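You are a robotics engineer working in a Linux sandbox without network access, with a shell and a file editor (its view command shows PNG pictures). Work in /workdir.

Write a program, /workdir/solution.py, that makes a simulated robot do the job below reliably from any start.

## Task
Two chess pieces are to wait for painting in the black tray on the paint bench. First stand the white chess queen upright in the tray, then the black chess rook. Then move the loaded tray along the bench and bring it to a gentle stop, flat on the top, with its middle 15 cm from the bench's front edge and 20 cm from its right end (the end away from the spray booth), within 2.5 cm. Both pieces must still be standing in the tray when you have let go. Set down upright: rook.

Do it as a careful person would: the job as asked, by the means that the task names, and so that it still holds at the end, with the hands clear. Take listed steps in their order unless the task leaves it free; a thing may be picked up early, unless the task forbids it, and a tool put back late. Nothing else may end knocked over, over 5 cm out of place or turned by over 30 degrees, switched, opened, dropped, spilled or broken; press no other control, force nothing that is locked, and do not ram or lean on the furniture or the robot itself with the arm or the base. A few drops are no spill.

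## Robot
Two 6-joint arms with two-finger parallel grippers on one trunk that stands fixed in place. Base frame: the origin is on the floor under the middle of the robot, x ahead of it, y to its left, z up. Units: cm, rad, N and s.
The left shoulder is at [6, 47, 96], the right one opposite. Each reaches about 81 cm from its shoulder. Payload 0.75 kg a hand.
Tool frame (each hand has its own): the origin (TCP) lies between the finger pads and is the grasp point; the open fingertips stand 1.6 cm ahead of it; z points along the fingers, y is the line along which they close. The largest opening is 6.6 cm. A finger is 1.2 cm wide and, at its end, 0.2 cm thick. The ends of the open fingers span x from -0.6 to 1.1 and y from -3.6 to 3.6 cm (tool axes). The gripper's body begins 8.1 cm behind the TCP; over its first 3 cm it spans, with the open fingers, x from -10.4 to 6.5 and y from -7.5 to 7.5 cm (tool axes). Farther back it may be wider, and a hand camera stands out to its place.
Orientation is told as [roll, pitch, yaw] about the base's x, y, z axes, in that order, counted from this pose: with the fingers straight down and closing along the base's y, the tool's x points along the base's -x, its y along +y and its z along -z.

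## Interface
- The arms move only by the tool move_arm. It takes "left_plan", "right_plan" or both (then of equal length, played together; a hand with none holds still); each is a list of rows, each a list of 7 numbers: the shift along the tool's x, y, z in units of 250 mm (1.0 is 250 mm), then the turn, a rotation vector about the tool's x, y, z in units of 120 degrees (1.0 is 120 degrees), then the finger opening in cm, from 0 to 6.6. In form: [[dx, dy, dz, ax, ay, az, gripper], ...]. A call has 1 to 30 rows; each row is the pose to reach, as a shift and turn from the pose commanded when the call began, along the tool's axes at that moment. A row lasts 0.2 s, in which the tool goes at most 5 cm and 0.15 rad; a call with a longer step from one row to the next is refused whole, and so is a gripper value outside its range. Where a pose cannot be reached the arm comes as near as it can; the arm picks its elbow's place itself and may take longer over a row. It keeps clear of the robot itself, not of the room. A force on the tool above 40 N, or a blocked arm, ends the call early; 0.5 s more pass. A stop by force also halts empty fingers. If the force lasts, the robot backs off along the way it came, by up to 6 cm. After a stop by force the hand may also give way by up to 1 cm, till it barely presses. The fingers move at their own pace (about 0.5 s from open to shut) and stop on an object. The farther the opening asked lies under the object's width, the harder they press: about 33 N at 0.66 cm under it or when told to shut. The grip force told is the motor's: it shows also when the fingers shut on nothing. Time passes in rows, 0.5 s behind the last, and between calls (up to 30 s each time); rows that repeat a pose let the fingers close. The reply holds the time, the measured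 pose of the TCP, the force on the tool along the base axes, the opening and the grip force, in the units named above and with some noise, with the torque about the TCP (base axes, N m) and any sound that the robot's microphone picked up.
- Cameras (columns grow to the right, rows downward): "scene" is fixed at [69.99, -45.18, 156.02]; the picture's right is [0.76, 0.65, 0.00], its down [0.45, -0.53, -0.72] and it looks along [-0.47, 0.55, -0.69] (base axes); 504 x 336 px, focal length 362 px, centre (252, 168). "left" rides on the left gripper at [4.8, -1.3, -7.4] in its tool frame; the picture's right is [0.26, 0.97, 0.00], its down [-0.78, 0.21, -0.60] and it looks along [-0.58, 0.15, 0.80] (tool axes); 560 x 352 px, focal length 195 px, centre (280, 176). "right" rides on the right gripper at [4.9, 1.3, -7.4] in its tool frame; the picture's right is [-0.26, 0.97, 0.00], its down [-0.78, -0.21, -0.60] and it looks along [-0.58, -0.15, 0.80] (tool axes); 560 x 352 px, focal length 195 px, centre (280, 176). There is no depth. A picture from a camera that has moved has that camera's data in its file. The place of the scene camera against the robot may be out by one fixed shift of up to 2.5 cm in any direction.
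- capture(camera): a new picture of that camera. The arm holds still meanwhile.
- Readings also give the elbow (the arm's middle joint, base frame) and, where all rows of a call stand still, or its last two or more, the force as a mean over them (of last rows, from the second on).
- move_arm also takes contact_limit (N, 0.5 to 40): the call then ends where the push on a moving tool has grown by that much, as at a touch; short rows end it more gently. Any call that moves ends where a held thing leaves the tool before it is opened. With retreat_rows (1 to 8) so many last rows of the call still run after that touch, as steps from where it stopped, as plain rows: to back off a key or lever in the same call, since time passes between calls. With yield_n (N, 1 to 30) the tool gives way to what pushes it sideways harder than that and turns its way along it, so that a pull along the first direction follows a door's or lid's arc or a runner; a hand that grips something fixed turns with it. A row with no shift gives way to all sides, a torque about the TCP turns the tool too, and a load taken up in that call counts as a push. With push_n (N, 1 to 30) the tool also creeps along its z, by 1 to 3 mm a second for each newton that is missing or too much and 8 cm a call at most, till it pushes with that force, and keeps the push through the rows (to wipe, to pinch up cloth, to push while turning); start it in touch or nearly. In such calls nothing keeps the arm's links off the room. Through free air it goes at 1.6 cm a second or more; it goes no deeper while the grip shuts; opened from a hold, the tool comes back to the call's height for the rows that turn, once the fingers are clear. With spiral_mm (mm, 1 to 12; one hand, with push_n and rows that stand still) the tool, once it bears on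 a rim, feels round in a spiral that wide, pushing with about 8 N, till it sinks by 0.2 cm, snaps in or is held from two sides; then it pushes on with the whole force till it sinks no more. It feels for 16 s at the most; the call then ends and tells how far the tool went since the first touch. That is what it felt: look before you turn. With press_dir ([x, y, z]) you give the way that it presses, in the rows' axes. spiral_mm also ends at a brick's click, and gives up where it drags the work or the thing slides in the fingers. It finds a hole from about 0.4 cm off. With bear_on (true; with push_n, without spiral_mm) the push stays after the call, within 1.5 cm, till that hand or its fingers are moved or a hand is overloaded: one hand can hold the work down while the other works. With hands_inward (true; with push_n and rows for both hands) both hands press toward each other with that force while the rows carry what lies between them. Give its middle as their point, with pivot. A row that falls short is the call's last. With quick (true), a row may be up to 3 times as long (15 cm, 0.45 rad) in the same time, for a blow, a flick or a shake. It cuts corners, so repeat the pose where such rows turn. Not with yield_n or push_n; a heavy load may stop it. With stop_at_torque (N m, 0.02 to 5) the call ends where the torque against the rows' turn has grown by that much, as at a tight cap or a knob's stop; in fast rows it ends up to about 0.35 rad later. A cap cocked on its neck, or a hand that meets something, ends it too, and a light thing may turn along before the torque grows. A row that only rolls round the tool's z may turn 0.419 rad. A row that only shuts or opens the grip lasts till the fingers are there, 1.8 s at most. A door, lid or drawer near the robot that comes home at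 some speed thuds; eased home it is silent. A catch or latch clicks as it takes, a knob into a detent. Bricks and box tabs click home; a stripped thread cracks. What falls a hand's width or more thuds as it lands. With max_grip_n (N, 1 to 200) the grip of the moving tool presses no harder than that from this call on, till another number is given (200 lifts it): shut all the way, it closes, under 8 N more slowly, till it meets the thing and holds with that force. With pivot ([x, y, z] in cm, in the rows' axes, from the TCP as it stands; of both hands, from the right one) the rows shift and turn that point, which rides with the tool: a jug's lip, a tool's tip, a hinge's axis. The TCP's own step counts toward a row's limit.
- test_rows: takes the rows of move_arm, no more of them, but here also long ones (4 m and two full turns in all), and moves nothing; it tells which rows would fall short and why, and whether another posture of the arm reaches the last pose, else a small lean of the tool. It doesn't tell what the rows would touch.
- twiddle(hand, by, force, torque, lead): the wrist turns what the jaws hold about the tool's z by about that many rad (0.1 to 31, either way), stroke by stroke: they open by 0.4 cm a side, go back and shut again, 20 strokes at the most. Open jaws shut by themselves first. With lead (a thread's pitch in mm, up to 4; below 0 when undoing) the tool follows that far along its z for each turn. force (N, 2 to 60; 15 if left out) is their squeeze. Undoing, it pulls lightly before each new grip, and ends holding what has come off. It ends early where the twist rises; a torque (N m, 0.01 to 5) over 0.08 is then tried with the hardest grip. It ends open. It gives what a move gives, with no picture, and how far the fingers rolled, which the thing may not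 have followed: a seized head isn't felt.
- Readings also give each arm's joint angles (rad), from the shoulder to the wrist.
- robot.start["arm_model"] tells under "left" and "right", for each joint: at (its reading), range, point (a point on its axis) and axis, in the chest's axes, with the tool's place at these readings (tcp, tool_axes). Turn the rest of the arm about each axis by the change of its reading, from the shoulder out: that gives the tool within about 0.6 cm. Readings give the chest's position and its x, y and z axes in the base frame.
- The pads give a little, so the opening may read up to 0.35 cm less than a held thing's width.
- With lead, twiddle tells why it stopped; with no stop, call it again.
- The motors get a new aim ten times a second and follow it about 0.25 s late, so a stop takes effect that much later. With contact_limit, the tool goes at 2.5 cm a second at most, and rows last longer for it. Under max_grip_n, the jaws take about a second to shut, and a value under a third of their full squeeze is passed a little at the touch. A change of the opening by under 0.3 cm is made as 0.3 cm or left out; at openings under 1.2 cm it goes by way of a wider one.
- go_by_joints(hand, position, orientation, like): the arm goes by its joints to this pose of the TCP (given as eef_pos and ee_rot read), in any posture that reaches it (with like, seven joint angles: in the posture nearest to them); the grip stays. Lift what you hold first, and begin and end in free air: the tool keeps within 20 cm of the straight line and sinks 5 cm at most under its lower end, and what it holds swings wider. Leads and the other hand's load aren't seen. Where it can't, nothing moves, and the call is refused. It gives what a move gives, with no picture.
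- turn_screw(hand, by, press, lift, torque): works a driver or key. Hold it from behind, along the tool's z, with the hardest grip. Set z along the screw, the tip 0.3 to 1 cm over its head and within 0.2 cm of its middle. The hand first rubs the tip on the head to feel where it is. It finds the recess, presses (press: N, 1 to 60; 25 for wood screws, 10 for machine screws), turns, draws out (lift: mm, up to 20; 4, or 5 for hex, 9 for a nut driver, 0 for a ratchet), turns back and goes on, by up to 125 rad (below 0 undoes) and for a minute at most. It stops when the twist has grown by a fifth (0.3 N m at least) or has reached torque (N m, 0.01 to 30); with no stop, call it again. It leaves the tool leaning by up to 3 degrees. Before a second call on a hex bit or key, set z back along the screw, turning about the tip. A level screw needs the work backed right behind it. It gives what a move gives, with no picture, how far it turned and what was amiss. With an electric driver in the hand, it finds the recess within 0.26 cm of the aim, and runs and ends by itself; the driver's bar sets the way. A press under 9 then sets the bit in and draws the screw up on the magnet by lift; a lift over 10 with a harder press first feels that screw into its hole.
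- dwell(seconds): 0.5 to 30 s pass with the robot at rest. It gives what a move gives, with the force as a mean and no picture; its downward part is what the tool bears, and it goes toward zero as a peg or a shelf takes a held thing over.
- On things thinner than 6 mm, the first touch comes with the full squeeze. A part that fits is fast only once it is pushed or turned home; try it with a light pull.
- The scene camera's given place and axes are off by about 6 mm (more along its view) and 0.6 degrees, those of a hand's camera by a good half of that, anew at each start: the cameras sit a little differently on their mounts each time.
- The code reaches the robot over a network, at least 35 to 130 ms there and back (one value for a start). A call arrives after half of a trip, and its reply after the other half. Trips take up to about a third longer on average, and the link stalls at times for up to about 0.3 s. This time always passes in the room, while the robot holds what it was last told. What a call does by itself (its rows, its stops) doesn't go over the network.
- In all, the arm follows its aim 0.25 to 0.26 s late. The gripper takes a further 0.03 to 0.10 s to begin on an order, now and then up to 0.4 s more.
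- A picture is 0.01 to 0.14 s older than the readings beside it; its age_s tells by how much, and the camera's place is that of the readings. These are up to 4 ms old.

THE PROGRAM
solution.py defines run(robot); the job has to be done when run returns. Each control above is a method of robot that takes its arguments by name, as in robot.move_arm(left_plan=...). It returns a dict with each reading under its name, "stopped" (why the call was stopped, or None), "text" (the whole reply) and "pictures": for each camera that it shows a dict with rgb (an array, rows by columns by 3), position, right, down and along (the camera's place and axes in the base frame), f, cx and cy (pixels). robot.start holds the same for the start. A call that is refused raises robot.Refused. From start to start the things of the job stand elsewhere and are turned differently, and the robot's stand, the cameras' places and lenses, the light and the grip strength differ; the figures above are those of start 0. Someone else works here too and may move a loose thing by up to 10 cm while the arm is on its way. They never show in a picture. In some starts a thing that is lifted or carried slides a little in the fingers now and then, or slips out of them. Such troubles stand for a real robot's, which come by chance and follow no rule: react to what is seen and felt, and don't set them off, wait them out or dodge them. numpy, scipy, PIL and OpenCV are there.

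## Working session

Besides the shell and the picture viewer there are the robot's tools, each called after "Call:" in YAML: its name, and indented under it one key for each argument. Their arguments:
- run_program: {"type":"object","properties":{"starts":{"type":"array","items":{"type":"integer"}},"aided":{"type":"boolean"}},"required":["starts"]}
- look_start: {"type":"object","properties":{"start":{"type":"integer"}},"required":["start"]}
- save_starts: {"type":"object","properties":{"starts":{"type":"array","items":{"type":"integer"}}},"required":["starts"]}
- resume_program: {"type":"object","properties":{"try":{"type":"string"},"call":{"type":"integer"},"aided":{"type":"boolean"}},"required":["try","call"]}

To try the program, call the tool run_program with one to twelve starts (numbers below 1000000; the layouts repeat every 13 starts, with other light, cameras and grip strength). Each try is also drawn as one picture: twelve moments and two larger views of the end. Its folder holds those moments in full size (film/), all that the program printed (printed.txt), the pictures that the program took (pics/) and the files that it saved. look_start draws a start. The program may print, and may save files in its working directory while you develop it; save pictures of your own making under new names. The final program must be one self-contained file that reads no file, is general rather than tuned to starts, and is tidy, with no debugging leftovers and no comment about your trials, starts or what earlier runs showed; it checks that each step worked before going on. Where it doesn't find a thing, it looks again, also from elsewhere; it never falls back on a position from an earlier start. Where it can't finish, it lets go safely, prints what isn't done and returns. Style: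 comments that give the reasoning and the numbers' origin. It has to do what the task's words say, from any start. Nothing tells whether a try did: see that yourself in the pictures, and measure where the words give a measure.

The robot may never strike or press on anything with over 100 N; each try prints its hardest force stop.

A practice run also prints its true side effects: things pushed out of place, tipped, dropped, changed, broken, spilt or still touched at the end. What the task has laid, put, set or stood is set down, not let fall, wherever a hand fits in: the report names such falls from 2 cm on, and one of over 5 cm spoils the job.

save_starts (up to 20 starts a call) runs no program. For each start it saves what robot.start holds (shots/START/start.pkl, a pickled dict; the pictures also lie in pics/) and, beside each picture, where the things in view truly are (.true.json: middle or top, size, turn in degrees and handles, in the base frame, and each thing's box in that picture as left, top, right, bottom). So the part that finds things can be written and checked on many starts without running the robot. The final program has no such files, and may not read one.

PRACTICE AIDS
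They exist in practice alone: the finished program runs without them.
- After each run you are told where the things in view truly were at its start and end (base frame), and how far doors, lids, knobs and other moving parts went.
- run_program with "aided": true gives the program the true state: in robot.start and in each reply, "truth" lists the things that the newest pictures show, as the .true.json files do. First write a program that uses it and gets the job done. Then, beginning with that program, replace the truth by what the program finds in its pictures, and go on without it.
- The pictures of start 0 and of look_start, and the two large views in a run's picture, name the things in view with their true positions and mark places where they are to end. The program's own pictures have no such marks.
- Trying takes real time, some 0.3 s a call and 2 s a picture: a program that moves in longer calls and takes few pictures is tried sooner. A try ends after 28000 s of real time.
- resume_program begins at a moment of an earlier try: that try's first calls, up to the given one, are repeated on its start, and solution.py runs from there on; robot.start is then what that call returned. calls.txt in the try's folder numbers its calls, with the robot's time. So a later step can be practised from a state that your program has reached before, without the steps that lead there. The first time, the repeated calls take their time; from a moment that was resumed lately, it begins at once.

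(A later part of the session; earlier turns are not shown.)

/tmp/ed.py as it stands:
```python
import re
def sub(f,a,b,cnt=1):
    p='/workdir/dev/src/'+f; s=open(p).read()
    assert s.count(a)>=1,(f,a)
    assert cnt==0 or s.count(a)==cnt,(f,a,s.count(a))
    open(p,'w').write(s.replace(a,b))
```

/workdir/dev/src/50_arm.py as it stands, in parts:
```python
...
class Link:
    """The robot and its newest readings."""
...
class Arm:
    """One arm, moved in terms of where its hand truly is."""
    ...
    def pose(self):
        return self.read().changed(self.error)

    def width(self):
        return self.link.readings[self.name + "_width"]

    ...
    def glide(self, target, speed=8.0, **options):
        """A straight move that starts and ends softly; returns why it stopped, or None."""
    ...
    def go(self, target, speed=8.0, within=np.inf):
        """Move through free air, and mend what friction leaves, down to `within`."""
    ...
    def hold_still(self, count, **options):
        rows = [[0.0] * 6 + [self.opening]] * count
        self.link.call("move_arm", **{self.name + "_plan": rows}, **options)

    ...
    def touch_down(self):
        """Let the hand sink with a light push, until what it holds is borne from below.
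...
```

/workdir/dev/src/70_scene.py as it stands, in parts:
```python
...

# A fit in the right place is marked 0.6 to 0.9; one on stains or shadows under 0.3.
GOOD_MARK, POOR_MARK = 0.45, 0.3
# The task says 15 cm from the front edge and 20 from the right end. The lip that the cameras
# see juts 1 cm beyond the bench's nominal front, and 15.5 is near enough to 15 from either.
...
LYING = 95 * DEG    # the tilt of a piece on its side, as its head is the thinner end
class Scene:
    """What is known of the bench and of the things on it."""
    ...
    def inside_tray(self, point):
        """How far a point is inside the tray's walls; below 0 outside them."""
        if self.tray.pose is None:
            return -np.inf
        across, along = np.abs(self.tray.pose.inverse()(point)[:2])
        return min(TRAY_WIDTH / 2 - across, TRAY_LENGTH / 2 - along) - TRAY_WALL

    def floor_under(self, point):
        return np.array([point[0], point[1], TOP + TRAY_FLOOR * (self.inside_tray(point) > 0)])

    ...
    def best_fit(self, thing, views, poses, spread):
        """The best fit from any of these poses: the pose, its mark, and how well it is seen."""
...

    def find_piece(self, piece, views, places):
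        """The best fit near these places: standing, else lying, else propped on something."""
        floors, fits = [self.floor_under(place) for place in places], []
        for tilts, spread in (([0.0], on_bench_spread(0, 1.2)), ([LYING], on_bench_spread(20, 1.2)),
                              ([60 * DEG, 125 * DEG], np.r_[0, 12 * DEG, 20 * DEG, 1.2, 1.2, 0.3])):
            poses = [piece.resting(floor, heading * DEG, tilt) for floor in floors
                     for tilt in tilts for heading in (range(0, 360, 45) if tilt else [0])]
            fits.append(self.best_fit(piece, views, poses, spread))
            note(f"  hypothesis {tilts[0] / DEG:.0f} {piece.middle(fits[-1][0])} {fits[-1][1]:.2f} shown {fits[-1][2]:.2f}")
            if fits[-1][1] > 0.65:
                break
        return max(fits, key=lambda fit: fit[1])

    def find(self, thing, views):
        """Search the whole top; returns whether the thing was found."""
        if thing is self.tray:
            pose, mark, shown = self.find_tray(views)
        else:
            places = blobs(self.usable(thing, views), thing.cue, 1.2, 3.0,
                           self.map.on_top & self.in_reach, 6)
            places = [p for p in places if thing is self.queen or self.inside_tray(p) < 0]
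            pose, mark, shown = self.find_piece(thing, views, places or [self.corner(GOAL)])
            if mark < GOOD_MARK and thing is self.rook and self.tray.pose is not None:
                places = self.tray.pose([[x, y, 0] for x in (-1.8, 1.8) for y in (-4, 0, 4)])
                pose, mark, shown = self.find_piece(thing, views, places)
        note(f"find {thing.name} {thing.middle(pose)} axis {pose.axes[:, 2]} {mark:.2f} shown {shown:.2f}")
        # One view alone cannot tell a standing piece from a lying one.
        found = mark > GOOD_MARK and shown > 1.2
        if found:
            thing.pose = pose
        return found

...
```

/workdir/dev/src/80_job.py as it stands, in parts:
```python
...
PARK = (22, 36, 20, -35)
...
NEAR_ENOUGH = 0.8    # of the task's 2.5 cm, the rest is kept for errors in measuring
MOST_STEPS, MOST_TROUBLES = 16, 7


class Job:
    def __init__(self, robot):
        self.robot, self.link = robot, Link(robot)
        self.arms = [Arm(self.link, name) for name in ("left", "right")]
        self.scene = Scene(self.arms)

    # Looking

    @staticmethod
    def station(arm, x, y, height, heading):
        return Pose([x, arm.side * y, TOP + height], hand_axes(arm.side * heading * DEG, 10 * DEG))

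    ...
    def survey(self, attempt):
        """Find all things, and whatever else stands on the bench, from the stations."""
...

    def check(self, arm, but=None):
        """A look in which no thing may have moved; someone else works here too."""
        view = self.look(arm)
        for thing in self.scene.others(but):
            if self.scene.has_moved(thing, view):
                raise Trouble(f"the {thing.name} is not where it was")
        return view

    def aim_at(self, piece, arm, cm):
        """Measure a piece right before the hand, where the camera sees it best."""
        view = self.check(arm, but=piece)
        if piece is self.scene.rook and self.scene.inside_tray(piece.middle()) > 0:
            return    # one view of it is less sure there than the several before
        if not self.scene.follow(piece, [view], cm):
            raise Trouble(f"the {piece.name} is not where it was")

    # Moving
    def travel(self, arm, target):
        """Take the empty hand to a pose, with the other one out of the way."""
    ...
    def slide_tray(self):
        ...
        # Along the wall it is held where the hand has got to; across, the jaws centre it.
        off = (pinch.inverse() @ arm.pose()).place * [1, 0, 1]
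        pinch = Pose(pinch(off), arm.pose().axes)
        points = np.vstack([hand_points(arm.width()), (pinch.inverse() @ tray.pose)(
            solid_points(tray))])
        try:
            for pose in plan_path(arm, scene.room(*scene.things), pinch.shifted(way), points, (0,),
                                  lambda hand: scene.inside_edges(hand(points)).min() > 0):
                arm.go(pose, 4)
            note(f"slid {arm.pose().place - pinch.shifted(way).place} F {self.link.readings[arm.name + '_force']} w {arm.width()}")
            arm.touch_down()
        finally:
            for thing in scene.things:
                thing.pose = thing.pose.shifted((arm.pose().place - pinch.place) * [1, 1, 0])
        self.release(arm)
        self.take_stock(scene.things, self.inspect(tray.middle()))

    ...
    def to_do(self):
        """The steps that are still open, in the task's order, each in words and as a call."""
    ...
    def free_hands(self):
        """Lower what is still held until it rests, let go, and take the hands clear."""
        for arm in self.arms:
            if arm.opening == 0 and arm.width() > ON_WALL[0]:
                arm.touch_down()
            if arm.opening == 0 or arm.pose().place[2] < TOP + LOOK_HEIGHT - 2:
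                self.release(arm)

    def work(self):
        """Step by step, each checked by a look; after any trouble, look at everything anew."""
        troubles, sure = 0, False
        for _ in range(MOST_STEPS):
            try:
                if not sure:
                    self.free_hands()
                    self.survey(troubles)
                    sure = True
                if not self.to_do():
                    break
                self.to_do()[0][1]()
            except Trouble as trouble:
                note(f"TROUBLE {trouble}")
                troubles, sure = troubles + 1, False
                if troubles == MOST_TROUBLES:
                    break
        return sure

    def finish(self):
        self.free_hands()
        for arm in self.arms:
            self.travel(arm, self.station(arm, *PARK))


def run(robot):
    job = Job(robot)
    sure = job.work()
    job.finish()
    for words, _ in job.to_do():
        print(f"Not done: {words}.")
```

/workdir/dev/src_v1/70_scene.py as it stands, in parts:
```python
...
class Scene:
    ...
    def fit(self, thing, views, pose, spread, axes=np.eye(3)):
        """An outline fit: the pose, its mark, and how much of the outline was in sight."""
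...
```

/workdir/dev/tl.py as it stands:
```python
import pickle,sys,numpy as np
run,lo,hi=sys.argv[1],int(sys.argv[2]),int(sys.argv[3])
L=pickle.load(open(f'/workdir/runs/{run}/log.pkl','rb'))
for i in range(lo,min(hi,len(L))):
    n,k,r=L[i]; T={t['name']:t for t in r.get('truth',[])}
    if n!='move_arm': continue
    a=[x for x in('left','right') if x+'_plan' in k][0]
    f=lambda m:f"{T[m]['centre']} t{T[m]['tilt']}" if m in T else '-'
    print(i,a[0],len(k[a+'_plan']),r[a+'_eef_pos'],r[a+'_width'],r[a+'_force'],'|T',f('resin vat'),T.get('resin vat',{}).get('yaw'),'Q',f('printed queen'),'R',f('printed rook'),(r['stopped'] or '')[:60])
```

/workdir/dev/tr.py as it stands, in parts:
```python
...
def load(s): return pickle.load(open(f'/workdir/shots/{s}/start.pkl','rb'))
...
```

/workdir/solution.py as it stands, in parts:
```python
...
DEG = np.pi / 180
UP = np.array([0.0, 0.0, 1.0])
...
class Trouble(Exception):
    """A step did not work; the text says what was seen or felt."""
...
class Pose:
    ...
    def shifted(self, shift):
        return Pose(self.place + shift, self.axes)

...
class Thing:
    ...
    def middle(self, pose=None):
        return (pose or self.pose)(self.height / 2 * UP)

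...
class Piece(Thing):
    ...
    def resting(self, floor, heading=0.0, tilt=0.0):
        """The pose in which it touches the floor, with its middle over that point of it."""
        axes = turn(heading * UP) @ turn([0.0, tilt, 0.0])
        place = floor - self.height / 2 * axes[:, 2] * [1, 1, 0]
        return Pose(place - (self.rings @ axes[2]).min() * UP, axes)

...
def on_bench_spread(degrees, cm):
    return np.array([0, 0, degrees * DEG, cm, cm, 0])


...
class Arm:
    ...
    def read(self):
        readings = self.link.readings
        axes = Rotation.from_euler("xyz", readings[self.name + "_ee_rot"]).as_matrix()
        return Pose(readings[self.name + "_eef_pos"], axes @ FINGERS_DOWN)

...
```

```bash
cd /workdir/dev; python3 tl.py 016_start3005 78 84 | cut -c1-200; sed -n '78,84p' /workdir/runs/016_start3005/calls.txt | cut -c1-120; cat > t_slide.py <<'EOF'

import pickle,types
def note(t): pass
np.set_printoptions(precision=1,suppress=True)
def run(robot):
    L=pickle.load(open('/workdir/runs/%s/log.pkl'%RUN,'rb'))
    link=Link(types.SimpleNamespace(start=L[0][2])); arms=[Arm(link,n) for n in('left','right')]
    link.robot=robot; link.readings=robot.start
    arm=min(arms,key=lambda a:a.width()); arm.opening=0.0
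    def rel():
        T={t['name']:t for t in link.readings['truth']}
        if any(n not in T for n in('resin vat','printed queen','printed rook')):
            T={t['name']:t for t in robot.capture(camera='scene')['truth']}
        t=T['resin vat']; y=np.radians(t['yaw']-90); Rm=np.array([[np.cos(y),np.sin(y)],[-np.sin(y),np.cos(y)]])
        return np.array([Rm@(np.array(T[n]['centre'])-t['centre'])[:2] for n in('printed queen','printed rook')]).ravel(),t['centre'],t['tilt'],t['yaw'],T['printed queen']['tilt']
    arm.hold_still(2); home=arm.pose(); way=np.array(WAY)
    for name,speed,lift,push in VARIANTS:
        for end in(home.shifted(way),home):
            a=rel(); opt=dict(push_n=push,press_dir=(-UP@arm.pose().axes).tolist()) if push else {}
            if lift: arm.go(arm.pose().shifted(lift*UP),2)
            st=arm.glide(end.shifted(lift*UP),speed,**opt); b=rel(); F=link.readings[arm.name+'_force']
            arm.touch_down(); c=rel()
            print(name,b[0]-a[0],b[1:],'then',np.abs(c[0]-b[0]).max().round(1),F,st or '')
EOF
cat > /tmp/mk.sh <<'EOF'
cd /workdir/dev; cat src/1*.py src/2*.py src/3*.py src/50_arm.py t_slide.py > ../solution.py; echo "$1" >> ../solution.py
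EOF
sh /tmp/mk.sh "RUN='016_start3005'; WAY=[3,-28,0]; VARIANTS=[('plain4',4,0,0),('plain2',2,0,0),('push4',4,0,1.),('lift4',4,1.0,0),('plain7',7,0,0)]"
```

```text
78 l 9 [33.94, 31.71, 93.08] 2.58 [-1.3, -1.4, 7.3] |T [34.5, 23.3, 91.5] t0 90.0 Q [34.5, 21.1, 93.3] t0 R [34.3, 26.1, 92.7] t0 
79 l 3 [33.94, 31.72, 93.04] 0.62 [-3.3, 1.9, 4.4] |T [34.5, 23.8, 91.5] t0 90.0 Q [34.4, 21.5, 93.3] t0 R [34.3, 26.6, 92.7] t0 
80 l 23 [36.51, 15.08, 92.85] 0.62 [-6.5, 14.4, 0.8] |T [36.5, 7.2, 91.5] t0 86.0 Q [35.7, 4.9, 93.3] t0 R [36.5, 10.1, 92.7] t0 
81 l 23 [39.05, -1.7, 92.66] 0.62 [-9.2, 22.4, -1.4] |T [39.0, -9.6, 91.5] t0 86.0 Q [37.1, -11.5, 93.3] t0 R [38.7, -6.2, 92.8] t0 
82 l 9 [39.18, -1.91, 92.53] 0.62 [-3.1, 9.3, 6.3] |T [39.1, -9.8, 91.5] t0 86.0 Q [37.1, -11.7, 93.3] t0 R [38.8, -6.4, 92.7] t0 
83 l 9 [39.19, -1.91, 92.53] 0.62 [-1.9, 6.0, 7.9] |T [39.1, -9.8, 91.5] t0 86.0 Q [37.1, -11.7, 93.3] t0 R [38.8, -6.4, 92.7] t0 
78 173.6 s move_arm
79 176.2 s move_arm
80 181.5 s move_arm
81 186.7 s move_arm
82 189.1 s move_arm
83 191.5 s move_arm
84 193.3 s move_arm
```

Call:
resume_program:
  try: "016_start3005"
  call: 79
  aided: true

```text
start 3005: the program ran to its end; ended at 334 s after 48 calls; force stops 0; side effects: vat is still touched; picture: runs/018_start3005/film.png
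truly, at the start (base frame, cm): printed queen middle [33.5, -6.6, 92.9], turned -172.0 degrees; vat top [34.5, 23.3, 90.4], turned 90.0 degrees; printed rook middle [36.8, -13.1, 92.3], turned -138.0 degrees; resin vat middle [34.5, 23.3, 91.5], turned 90.0 degrees; paint bench front top top [38.5, 7.5, 90.0], turned -90.0 degrees; printed mount middle [48.3, -24.5, 91.0], turned 90.0 degrees; sponge middle [57.0, -15.0, 91.6]; paint bench second drawer middle [45.0, 2.3, 76.8], slid to 0.0 (shut 0.0, open 36.0)
truly, at the end (base frame, cm): printed queen middle [32.9, 18.5, 93.3], turned -170.0 degrees; vat top [34.2, 23.7, 90.4], turned 87.0 degrees; printed rook middle [34.6, 26.8, 92.7], turned -138.0 degrees; resin vat middle [34.2, 23.7, 91.5], turned 87.0 degrees; paint bench front top top [38.5, 7.5, 90.0], turned -90.0 degrees; paint bench second drawer middle [45.0, 2.3, 76.8], slid to 0.0 (shut 0.0, open 36.0); printed mount middle [48.3, -24.5, 91.0], turned 90.0 degrees; paint bench first drawer middle [45.0, 62.8, 76.8], slid to 0.0 (shut 0.0, open 36.0); spray cleaner middle [72.0, 33.0, 101.2], turned -90.0 degrees; spray booth power switch middle [54.9, 52.0, 120.9], turned to -11.0 degrees (shut -11.0, open 11.0); spray cleaner trigger middle [72.0, 36.1, 108.0], turned to -0.0 degrees (shut 0.0, open 20.0)
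truly, parts that move: paint bench second drawer slides from 0 (shut) to 360 (open) mm: 0 at the start, 0 to 0 on the way, 0 at the end; spray booth power switch turns from -11 (shut) to 11 (open) degrees: -11 at the start, -11 to -11 on the way, -11 at the end; spray cleaner trigger turns from 0 (shut) to 20 (open) degrees: -0 at the start, -0 to -0 on the way, -0 at the end; paint bench first drawer slides from 0 (shut) to 360 (open) mm: 0 at the start, 0 to 0 on the way, 0 at the end
plain4 [-0.6  0.5  0.2  0.7] ([36.7, -4.3, 91.5], 0, 86.0, 0) then 0.1 [-7.5, 17.5, -1.2] 
plain4 [ 0.2 -1.5 -0.  -0.3] ([34.3, 23.7, 91.7], 2, 87.0, 2) then 0.0 [8.1, -11.3, -2.9] 
plain2 [-0.7 -0.1 -0.1 -0. ] ([37.1, -4.1, 91.6], 1, 87.0, 1) then 0.1 [-6.0, 18.2, -1.2] 
plain2 [ 0.2 -1.4 -0.  -0.1] ([34.3, 23.8, 91.8], 2, 88.0, 2) then 0.1 [8.1, -10.9, -2.6] 
push4 [-0.9  0.6  0.   0.6] ([37.0, -4.2, 91.5], 0, 86.0, 0) then 0.1 [-5.2, 17.8, 5.2] 
push4 [ 0.7 -0.8  0.3 -0.4] ([34.3, 23.8, 91.5], 0, 87.0, 0) then 0.0 [6.8, -11.8, 5.2] 
lift4 [ 0.  -0.1  0.1 -0.1] ([37.1, -4.2, 92.6], 3, 87.0, 3) then 0.1 [-7.4, 17.8, -4.0] 
lift4 [ 0.  -0.1  0.  -0. ] ([34.1, 23.8, 93.0], 3, 87.0, 3) then 0.1 [10.5, -11.1, -4.9] 
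plain7 [ 0.   0.   0.1 -0. ] ([37.4, -4.3, 91.7], 2, 88.0, 2) then 0.1 [-6.6, 18.0, -1.5] 
plain7 [ 0.2 -0.3  0.1 -0.2] ([34.1, 23.7, 91.8], 2, 87.0, 2) then 0.1 [9.4, -11.9, -3.1]
```

```bash
cd /workdir/dev; cat > /tmp/e9.py <<'EOF'
exec(open('/tmp/ed.py').read())
sub('70_scene.py','''# A fit in the right place is marked 0.6 to 0.9; one on stains or shadows under 0.3.
GOOD_MARK, POOR_MARK = 0.45, 0.3
''','''# A fit in the right place is marked 0.55 to 0.9, and one on bare wood under 0.3. The best of
# all stains and shadows on the top may come to 0.45, so a search of it asks for more.
FOUND_MARK, GOOD_MARK, POOR_MARK = 0.5, 0.45, 0.3
''')
sub('70_scene.py','''            if mark < GOOD_MARK and thing is self.rook''','''            if mark < FOUND_MARK and thing is self.rook''')
sub('70_scene.py','''found = mark > GOOD_MARK and shown > 1.2''','''found = mark > FOUND_MARK and shown > 1.2''')
s=open('/workdir/dev/src/70_scene.py').read()
a=s.index("    def find_piece(self"); b=s.index("    def find(self, thing")
s=s[:a]+'''    def find_piece(self, piece, views, places):
        """The best fit near these places: standing, else lying, else propped on the tray's rim."""
        by_tray, fits = [place for place in places if self.inside_tray(place) > -3], []
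        propped = on_bench_spread(20, 1.2) + [0, 12 * DEG, 0, 0, 0, 0.3]
        for spots, tilts, spread in ((places, [0.0], on_bench_spread(0, 1.2)),
                                     (places, [LYING], on_bench_spread(20, 1.2)),
                                     (by_tray, [60 * DEG, 125 * DEG], propped)):
            poses = [piece.resting(self.floor_under(spot), heading * DEG, tilt) for spot in spots
                     for tilt in tilts for heading in (range(0, 360, 45) if tilt else [0])]
            if poses and not any(mark > 0.65 for _, mark, _ in fits):
                fits.append(self.best_fit(piece, views, poses, spread))
                note(f"  hypothesis {tilts[0] / DEG:.0f} {piece.middle(fits[-1][0])} {fits[-1][1]:.2f} shown {fits[-1][2]:.2f}")
        # One view alone cannot tell a standing piece from a lying one, or from a stain.
        return max(fits, key=lambda fit: fit[1] * min(fit[2], 2))

'''+s[b:]
s=s.replace("        # One view alone cannot tell a standing piece from a lying one.\n","")
open('/workdir/dev/src/70_scene.py','w').write(s)
sub('80_job.py','''        self.scene = Scene(self.arms)

    # Looking''','''        self.scene = Scene(self.arms)
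        self.sure = False    # whether the scene has been seen since the last trouble
        self.alarms = []     # places at which a thing was missed

    # Looking''')
sub('80_job.py','''    def check(self, arm, but=None):''','''    def alarm(self, thing):
        """Give up the step, unless a survey since the same alarm has found the thing in place."""
        if all(np.linalg.norm(thing.middle() - place) > 1 for place in self.alarms):
            self.alarms.append(thing.middle())
            raise Trouble(f"the {thing.name} is not where it was")

    def check(self, arm, but=None):''')
sub('80_job.py','''                raise Trouble(f"the {thing.name} is not where it was")
        return view''','''                self.alarm(thing)
        return view''')
sub('80_job.py','''            raise Trouble(f"the {piece.name} is not where it was")
''','''            self.alarm(piece)
''')
sub('80_job.py','                arm.go(pose, 4)\n','                arm.go(pose, 6)\n')
s=open('/workdir/dev/src/80_job.py').read()
a=s.index("    def work(self):")
s=s[:a]+'''    def work(self):
        """Step by step, each checked by a look; after any trouble, look at everything anew."""
        troubles = 0
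        for _ in range(MOST_STEPS):
            try:
                if not self.sure:
                    self.free_hands()
                    self.survey(troubles)
                    self.sure = True
                steps = self.to_do()
                if not steps:
                    return
                steps[0][1]()
            except SETBACKS as trouble:
                note(f"trouble {trouble!r}")
                print(f"Setback: {trouble}.")
                troubles, self.sure = troubles + 1, False
                if troubles == MOST_TROUBLES:
                    return

    def finish(self):
        """Take the hands clear, and tell how far the job has got."""
        try:
            self.free_hands()
            for arm in self.arms:
                self.travel(arm, self.station(arm, *PARK))
        except SETBACKS as trouble:
            print(f"The hands could not be parked: {trouble}.")
        steps = self.to_do()
        for words, _ in steps:
            print(f"Not done: {words}.")
        if not steps:
            print("Done." if self.sure else "Not done: the last check of the tray and the pieces.")


def run(robot):
    job = Job(robot)
    job.work()
    job.finish()
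'''
s=s.replace('''MOST_STEPS, MOST_TROUBLES = 16, 7
''','''MOST_STEPS, MOST_TROUBLES = 16, 6    # the job takes 3 to 5 steps when nothing goes wrong
SETBACKS = (Trouble, ValueError, cv2.error)    # a fit on a useless picture can fail in its sums
''')
open('/workdir/dev/src/80_job.py','w').write(s)
EOF
python3 /tmp/e9.py; cat src/*.py rec.py > ../solution.py; python3 -c "
import ast;ast.parse(open('/workdir/solution.py').read())"
```

```text
(no output)
```

Call:
run_program:
  starts: [47,37,38,40,41,43,46,48,49,50,51,52]
  aided: true

```text
start 47: the program ran to its end; ended at 2286 s after 436 calls; force stops 0; side effects: none; picture: runs/019_start47/film.png
truly, at the start (base frame, cm): printed queen middle [37.2, -3.0, 92.9], turned 117.0 degrees; vat top [55.4, 13.9, 90.4], turned 90.0 degrees; printed rook middle [35.9, 1.8, 92.3], turned 132.0 degrees; resin vat middle [55.4, 13.9, 91.5], turned 90.0 degrees; paint bench front top top [48.5, 12.5, 90.0], turned -90.0 degrees; printed mount middle [48.7, -19.5, 91.0], turned 90.0 degrees; paint bench second drawer middle [55.0, 7.3, 76.8], slid to 0.0 (shut 0.0, open 36.0)
truly, at the end (base frame, cm): printed queen middle [50.0, -7.7, 93.3], turned 146.0 degrees; vat top [49.8, -5.1, 90.4], turned 91.0 degrees; printed rook middle [50.5, -1.9, 92.7], turned 134.0 degrees; resin vat middle [49.8, -5.1, 91.5], turned 91.0 degrees; paint bench front top top [48.5, 12.5, 90.0], turned -90.0 degrees; printed mount middle [48.7, -19.5, 91.0], turned 90.0 degrees
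truly, parts that move: paint bench second drawer slides from 0 (shut) to 360 (open) mm: 0 at the start, 0 to 0 on the way, 0 at the end; spray cleaner trigger turns from 0 (shut) to 20 (open) degrees: -0 at the start, -0 to -0 on the way, -0 at the end
Setback: the rook is not to be seen.
Setback: the rook is not to be seen.
Setback: the rook is not to be seen.
Setback: the rook is not to be seen.
Setback: the rook is not to be seen.
Setback: the rook is not to be seen.
Not done: the last check of the tray and the pieces.

start 37: the program ran to its end; ended at 204 s after 91 calls; force stops 0; side effects: none; picture: runs/019_start37/film.png
truly, at the start (base frame, cm): printed queen middle [40.1, -2.9, 92.9], turned -21.0 degrees; vat top [57.1, 13.7, 90.4], turned 90.0 degrees; printed rook middle [45.7, -5.7, 92.3], turned 76.0 degrees; resin vat middle [57.1, 13.7, 91.5], turned 90.0 degrees; paint bench front top top [43.5, 12.5, 90.0], turned -90.0 degrees; printed mount middle [56.1, -19.5, 91.0], turned 90.0 degrees; sponge middle [62.0, -10.0, 91.6]; paint bench second drawer middle [50.0, 7.3, 76.8], slid to 0.0 (shut 0.0, open 36.0)
truly, at the end (base frame, cm): printed queen middle [45.6, -7.4, 93.3], turned 14.0 degrees; vat top [45.1, -4.8, 90.4], turned 94.0 degrees; printed rook middle [45.3, -1.8, 92.7], turned 80.0 degrees; resin vat middle [45.1, -4.8, 91.5], turned 94.0 degrees; paint bench front top top [43.5, 12.5, 90.0], turned -90.0 degrees; printed mount middle [56.1, -19.5, 91.0], turned 90.0 degrees; spray booth power switch middle [59.9, 57.0, 120.9], turned to -11.0 degrees (shut -11.0, open 11.0)
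truly, parts that move: paint bench second drawer slides from 0 (shut) to 360 (open) mm: 0 at the start, 0 to 0 on the way, 0 at the end; spray booth power switch turns from -11 (shut) to 11 (open) degrees: -11 at the start, -11 to -11 on the way, -11 at the end; spray cleaner trigger turns from 0 (shut) to 20 (open) degrees: -0 at the start, -0 to -0 on the way, -0 at the end
Done.

start 38: the program ran to its end; ended at 308 s after 141 calls; force stops 0; side effects: none; picture: runs/019_start38/film.png
truly, at the start (base frame, cm): printed queen middle [57.7, 13.5, 92.9], turned 116.0 degrees; vat top [41.2, 20.6, 90.4], turned 90.0 degrees; printed rook middle [46.5, -15.7, 92.3], turned 3.0 degrees; resin vat middle [41.2, 20.6, 91.5], turned 90.0 degrees; paint bench front top top [43.5, 17.5, 90.0], turned -90.0 degrees; printed mount middle [56.1, -14.5, 91.0], turned 90.0 degrees; sponge middle [62.0, -5.0, 91.6]; spray booth middle [64.0, 78.0, 105.2], turned -90.0 degrees; paint bench first drawer middle [50.0, 72.8, 76.8], slid to 0.0 (shut 0.0, open 36.0); paint bench second drawer middle [50.0, 12.3, 76.8], slid to 0.0 (shut 0.0, open 36.0)
truly, at the end (base frame, cm): printed queen middle [44.7, -3.2, 93.3], turned 98.0 degrees; vat top [44.7, -0.5, 90.4], turned 89.0 degrees; printed rook middle [44.6, 2.2, 92.7], turned 21.0 degrees; resin vat middle [44.7, -0.5, 91.5], turned 89.0 degrees; paint bench front top top [43.5, 17.5, 90.0], turned -90.0 degrees; printed mount middle [56.1, -14.5, 91.0], turned 90.0 degrees
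truly, parts that move: paint bench first drawer slides from 0 (shut) to 360 (open) mm: 0 at the start, 0 to 0 on the way, 0 at the end; paint bench second drawer slides from 0 (shut) to 360 (open) mm: 0 at the start, 0 to 0 on the way, 0 at the end; spray cleaner trigger turns from 0 (shut) to 20 (open) degrees: -0 at the start, -0 to -0 on the way, -0 at the end
Setback: the rook is not where it was.
Done.

start 40: the program ran to its end; ended at 262 s after 118 calls; force stops 0; side effects: none; picture: runs/019_start40/film.png
truly, at the start (base frame, cm): printed queen middle [53.9, 1.7, 92.9], turned 86.0 degrees; vat top [48.9, 18.6, 90.4], turned 90.0 degrees; printed rook middle [49.7, -12.8, 92.3], turned 139.0 degrees; resin vat middle [48.9, 18.6, 91.5], turned 90.0 degrees; paint bench front top top [43.5, 12.5, 90.0], turned -90.0 degrees; printed mount middle [55.0, -19.5, 91.0], turned 90.0 degrees; sponge middle [62.0, -10.0, 91.6]; paint bench second drawer middle [50.0, 7.3, 76.8], slid to 0.0 (shut 0.0, open 36.0)
truly, at the end (base frame, cm): printed queen middle [44.9, -7.7, 93.3], turned 98.0 degrees; vat top [44.6, -5.1, 90.4], turned 88.0 degrees; printed rook middle [45.0, -1.8, 92.7], turned 153.0 degrees; resin vat middle [44.6, -5.1, 91.5], turned 88.0 degrees; paint bench front top top [43.5, 12.5, 90.0], turned -90.0 degrees; printed mount middle [55.0, -19.5, 91.0], turned 90.0 degrees; spray booth power switch middle [59.9, 57.0, 120.9], turned to -11.0 degrees (shut -11.0, open 11.0)
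truly, parts that move: paint bench second drawer slides from 0 (shut) to 360 (open) mm: 0 at the start, 0 to 0 on the way, 0 at the end; spray booth power switch turns from -11 (shut) to 11 (open) degrees: -11 at the start, -11 to -11 on the way, -11 at the end; spray cleaner trigger turns from 0 (shut) to 20 (open) degrees: -0 at the start, -0 to -0 on the way, -0 at the end
Done.

start 41: the program ran to its end; ended at 225 s after 97 calls; force stops 0; side effects: none; picture: runs/019_start41/film.png
truly, at the start (base frame, cm): printed queen middle [33.5, -6.6, 92.9], turned -172.0 degrees; vat top [34.5, 23.3, 90.4], turned 90.0 degrees; printed rook middle [36.8, -13.1, 92.3], turned -138.0 degrees; resin vat middle [34.5, 23.3, 91.5], turned 90.0 degrees; paint bench front top top [38.5, 7.5, 90.0], turned -90.0 degrees; printed mount middle [48.3, -24.5, 91.0], turned 90.0 degrees; sponge middle [57.0, -15.0, 91.6]; paint bench second drawer middle [45.0, 2.3, 76.8], slid to 0.0 (shut 0.0, open 36.0)
truly, at the end (base frame, cm): printed queen middle [38.9, -12.5, 93.3], turned -167.0 degrees; vat top [39.5, -10.0, 90.4], turned 86.0 degrees; printed rook middle [39.4, -7.1, 92.7], turned -142.0 degrees; resin vat middle [39.5, -10.0, 91.5], turned 86.0 degrees; paint bench front top top [38.5, 7.5, 90.0], turned -90.0 degrees; printed mount middle [48.3, -24.5, 91.0], turned 90.0 degrees; spray booth power switch middle [54.9, 52.0, 120.9], turned to -11.0 degrees (shut -11.0, open 11.0); sponge middle [57.0, -15.0, 91.6]
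truly, parts that move: paint bench second drawer slides from 0 (shut) to 360 (open) mm: 0 at the start, 0 to 0 on the way, 0 at the end; spray booth power switch turns from -11 (shut) to 11 (open) degrees: -11 at the start, -11 to -11 on the way, -11 at the end; spray cleaner trigger turns from 0 (shut) to 20 (open) degrees: -0 at the start, -0 to -0 on the way, -0 at the end; paint bench first drawer slides from 0 (shut) to 360 (open) mm: 0 at the start, 0 to 0 on the way, 0 at the end
Done.

start 43: the program ran to its end; ended at 314 s after 143 calls; force stops 0; side effects: none; picture: runs/019_start43/film.png
truly, at the start (base frame, cm): printed queen middle [50.4, -11.2, 92.9], turned 128.0 degrees; vat top [49.6, 12.4, 90.4], turned 90.0 degrees; printed rook middle [63.0, -6.3, 92.3], turned 163.0 degrees; resin vat middle [49.6, 12.4, 91.5], turned 90.0 degrees; paint bench front top top [48.5, 7.5, 90.0], turned -90.0 degrees; printed mount middle [60.2, -24.5, 91.0], turned 90.0 degrees; paint bench second drawer middle [55.0, 2.3, 76.8], slid to 0.0 (shut 0.0, open 36.0)
truly, at the end (base frame, cm): printed queen middle [49.1, -11.9, 93.3], turned 123.0 degrees; vat top [49.1, -9.4, 90.4], turned 86.0 degrees; printed rook middle [49.5, -6.5, 92.7], turned 157.0 degrees; resin vat middle [49.1, -9.4, 91.5], turned 86.0 degrees; paint bench front top top [48.5, 7.5, 90.0], turned -90.0 degrees; printed mount middle [60.2, -24.5, 91.0], turned 90.0 degrees
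truly, parts that move: paint bench second drawer slides from 0 (shut) to 360 (open) mm: 0 at the start, 0 to 0 on the way, 0 at the end; spray cleaner trigger turns from 0 (shut) to 20 (open) degrees: -0 at the start, -0 to -0 on the way, -0 at the end
Done.

start 46: the program ran to its end; ended at 435 s after 192 calls; force stops 0; side effects: none; picture: runs/019_start46/film.png
truly, at the start (base frame, cm): printed queen middle [51.1, 6.6, 92.9], turned 75.0 degrees; vat top [39.9, 34.1, 90.4], turned 90.0 degrees; printed rook middle [43.7, -16.0, 92.3], turned 48.0 degrees; resin vat middle [39.9, 34.1, 91.5], turned 90.0 degrees; paint bench front top top [38.5, 17.5, 90.0], turned -90.0 degrees; printed mount middle [50.3, -14.5, 91.0], turned 90.0 degrees; sponge middle [57.0, -5.0, 91.6]; paint bench second drawer middle [45.0, 12.3, 76.8], slid to 0.0 (shut 0.0, open 36.0)
truly, at the end (base frame, cm): printed queen middle [39.3, -1.9, 93.3], turned 86.0 degrees; vat top [39.7, 0.2, 90.4], turned 86.0 degrees; printed rook middle [39.9, 3.4, 92.7], turned 93.0 degrees; resin vat middle [39.7, 0.2, 91.5], turned 86.0 degrees; paint bench front top top [38.5, 17.5, 90.0], turned -90.0 degrees; printed mount middle [50.3, -14.5, 91.0], turned 90.0 degrees
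truly, parts that move: paint bench second drawer slides from 0 (shut) to 360 (open) mm: 0 at the start, 0 to 0 on the way, 0 at the end; spray cleaner trigger turns from 0 (shut) to 20 (open) degrees: -0 at the start, -0 to -0 on the way, -0 at the end
Setback: the rook is not where it was.
Setback: the rook is not where it was.
Done.

start 48: the program ran to its end; ended at 218 s after 95 calls; force stops 0; side effects: none; picture: runs/019_start48/film.png
truly, at the start (base frame, cm): printed queen middle [42.6, -2.3, 92.9], turned -33.0 degrees; vat top [35.2, 17.2, 90.4], turned 90.0 degrees; printed rook middle [36.5, -6.7, 92.3], turned -69.0 degrees; resin vat middle [35.2, 17.2, 91.5], turned 90.0 degrees; paint bench front top top [38.5, 12.5, 90.0], turned -90.0 degrees; printed mount middle [48.3, -19.5, 91.0], turned 90.0 degrees; sponge middle [57.0, -10.0, 91.6]; paint bench second drawer middle [45.0, 7.3, 76.8], slid to 0.0 (shut 0.0, open 36.0)
truly, at the end (base frame, cm): printed queen middle [38.8, -8.2, 93.3], turned -21.0 degrees; vat top [38.9, -5.7, 90.4], turned 89.0 degrees; printed rook middle [38.7, -2.9, 92.7], turned -68.0 degrees; resin vat middle [38.9, -5.7, 91.5], turned 89.0 degrees; paint bench front top top [38.5, 12.5, 90.0], turned -90.0 degrees; printed mount middle [48.3, -19.5, 91.0], turned 90.0 degrees
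truly, parts that move: paint bench second drawer slides from 0 (shut) to 360 (open) mm: 0 at the start, 0 to 0 on the way, 0 at the end; spray cleaner trigger turns from 0 (shut) to 20 (open) degrees: -0 at the start, -0 to -0 on the way, -0 at the end
Done.

start 49: the program ran to its end; ended at 213 s after 96 calls; force stops 0; side effects: none; picture: runs/019_start49/film.png
truly, at the start (base frame, cm): printed queen middle [45.2, -3.1, 92.9], turned 69.0 degrees; vat top [50.8, 16.5, 90.4], turned 90.0 degrees; printed rook middle [52.6, 3.6, 92.3], turned -6.0 degrees; resin vat middle [50.8, 16.5, 91.5], turned 90.0 degrees; paint bench front top top [38.5, 12.5, 90.0], turned -90.0 degrees; printed mount middle [52.0, -19.5, 91.0], turned 90.0 degrees; sponge middle [57.0, -10.0, 91.6]; paint bench second drawer middle [45.0, 7.3, 76.8], slid to 0.0 (shut 0.0, open 36.0)
truly, at the end (base frame, cm): printed queen middle [40.9, -8.1, 93.3], turned 65.0 degrees; vat top [40.2, -5.1, 90.4], turned 89.0 degrees; printed rook middle [41.0, -1.9, 92.7], turned -31.0 degrees; resin vat middle [40.2, -5.1, 91.5], turned 89.0 degrees; paint bench front top top [38.5, 12.5, 90.0], turned -90.0 degrees; printed mount middle [52.0, -19.5, 91.0], turned 90.0 degrees
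truly, parts that move: paint bench second drawer slides from 0 (shut) to 360 (open) mm: 0 at the start, 0 to 0 on the way, 0 at the end; spray cleaner trigger turns from 0 (shut) to 20 (open) degrees: -0 at the start, -0 to -0 on the way, -0 at the end
Done.

start 50: the program ran to its end; ended at 252 s after 111 calls; force stops 0; side effects: none; picture: runs/019_start50/film.png
truly, at the start (base frame, cm): printed queen middle [40.1, -2.9, 92.9], turned -21.0 degrees; vat top [57.1, 13.7, 90.4], turned 90.0 degrees; printed rook middle [45.7, -5.7, 92.3], turned 76.0 degrees; resin vat middle [57.1, 13.7, 91.5], turned 90.0 degrees; paint bench front top top [43.5, 12.5, 90.0], turned -90.0 degrees; printed mount middle [56.1, -19.5, 91.0], turned 90.0 degrees; paint bench second drawer middle [50.0, 7.3, 76.8], slid to 0.0 (shut 0.0, open 36.0); sponge middle [62.0, -10.0, 91.6]
truly, at the end (base frame, cm): printed queen middle [46.4, -7.7, 93.3], turned 22.0 degrees; vat top [44.7, -4.9, 90.4], turned 96.0 degrees; printed rook middle [45.2, -2.1, 92.7], turned 101.0 degrees; resin vat middle [44.7, -4.9, 91.5], turned 96.0 degrees; paint bench front top top [43.5, 12.5, 90.0], turned -90.0 degrees; printed mount middle [56.1, -19.5, 91.0], turned 90.0 degrees; spray booth power switch middle [59.9, 57.0, 120.9], turned to -11.0 degrees (shut -11.0, open 11.0)
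truly, parts that move: paint bench second drawer slides from 0 (shut) to 360 (open) mm: 0 at the start, 0 to 0 on the way, 0 at the end; spray booth power switch turns from -11 (shut) to 11 (open) degrees: -11 at the start, -11 to -11 on the way, -11 at the end; spray cleaner trigger turns from 0 (shut) to 20 (open) degrees: -0 at the start, -0 to -0 on the way, -0 at the end
Done.

start 51: the program ran to its end; ended at 257 s after 120 calls; force stops 0; side effects: none; picture: runs/019_start51/film.png
truly, at the start (base frame, cm): printed queen middle [57.7, 13.5, 92.9], turned 116.0 degrees; vat top [41.2, 20.6, 90.4], turned 90.0 degrees; printed rook middle [46.5, -15.7, 92.3], turned 3.0 degrees; resin vat middle [41.2, 20.6, 91.5], turned 90.0 degrees; paint bench front top top [43.5, 17.5, 90.0], turned -90.0 degrees; printed mount middle [56.1, -14.5, 91.0], turned 90.0 degrees; sponge middle [62.0, -5.0, 91.6]; paint bench second drawer middle [50.0, 12.3, 76.8], slid to 0.0 (shut 0.0, open 36.0)
truly, at the end (base frame, cm): printed queen middle [44.2, -2.9, 93.3], turned 102.0 degrees; vat top [44.6, -0.5, 90.4], turned 89.0 degrees; printed rook middle [44.5, 2.0, 92.7], turned 22.0 degrees; resin vat middle [44.6, -0.5, 91.5], turned 89.0 degrees; paint bench front top top [43.5, 17.5, 90.0], turned -90.0 degrees; printed mount middle [56.1, -14.5, 91.0], turned 90.0 degrees
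truly, parts that move: paint bench second drawer slides from 0 (shut) to 360 (open) mm: 0 at the start, 0 to 0 on the way, 0 at the end; spray cleaner trigger turns from 0 (shut) to 20 (open) degrees: -0 at the start, -0 to -0 on the way, -0 at the end; spray booth power switch turns from -11 (shut) to 11 (open) degrees: -11 at the start, -11 to -11 on the way, -11 at the end
Done.

start 52: the program ran to its end; ended at 216 s after 98 calls; force stops 0; side effects: none; picture: runs/019_start52/film.png
truly, at the start (base frame, cm): printed queen middle [25.6, 10.1, 92.9], turned -157.0 degrees; vat top [45.9, 12.9, 90.4], turned 90.0 degrees; printed rook middle [42.1, -10.7, 92.3], turned 168.0 degrees; resin vat middle [45.9, 12.9, 91.5], turned 90.0 degrees; paint bench front top top [38.5, 12.5, 90.0], turned -90.0 degrees; printed mount middle [40.5, -19.5, 91.0], turned 90.0 degrees; sponge middle [57.0, -10.0, 91.6]; paint bench second drawer middle [45.0, 7.3, 76.8], slid to 0.0 (shut 0.0, open 36.0)
truly, at the end (base frame, cm): printed queen middle [40.2, -8.0, 93.3], turned -141.0 degrees; vat top [39.9, -5.0, 90.4], turned 89.0 degrees; printed rook middle [40.5, -2.3, 92.7], turned -177.0 degrees; resin vat middle [39.9, -5.0, 91.5], turned 89.0 degrees; paint bench front top top [38.5, 12.5, 90.0], turned -90.0 degrees; printed mount middle [40.5, -19.5, 91.0], turned 90.0 degrees; spray booth power switch middle [54.9, 57.0, 120.9], turned to -11.0 degrees (shut -11.0, open 11.0)
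truly, parts that move: paint bench second drawer slides from 0 (shut) to 360 (open) mm: 0 at the start, 0 to 0 on the way, 0 at the end; spray booth power switch turns from -11 (shut) to 11 (open) degrees: -11 at the start, -11 to -11 on the way, -11 at the end; spray cleaner trigger turns from 0 (shut) to 20 (open) degrees: -0 at the start, -0 to -0 on the way, -0 at the end
Done.
```

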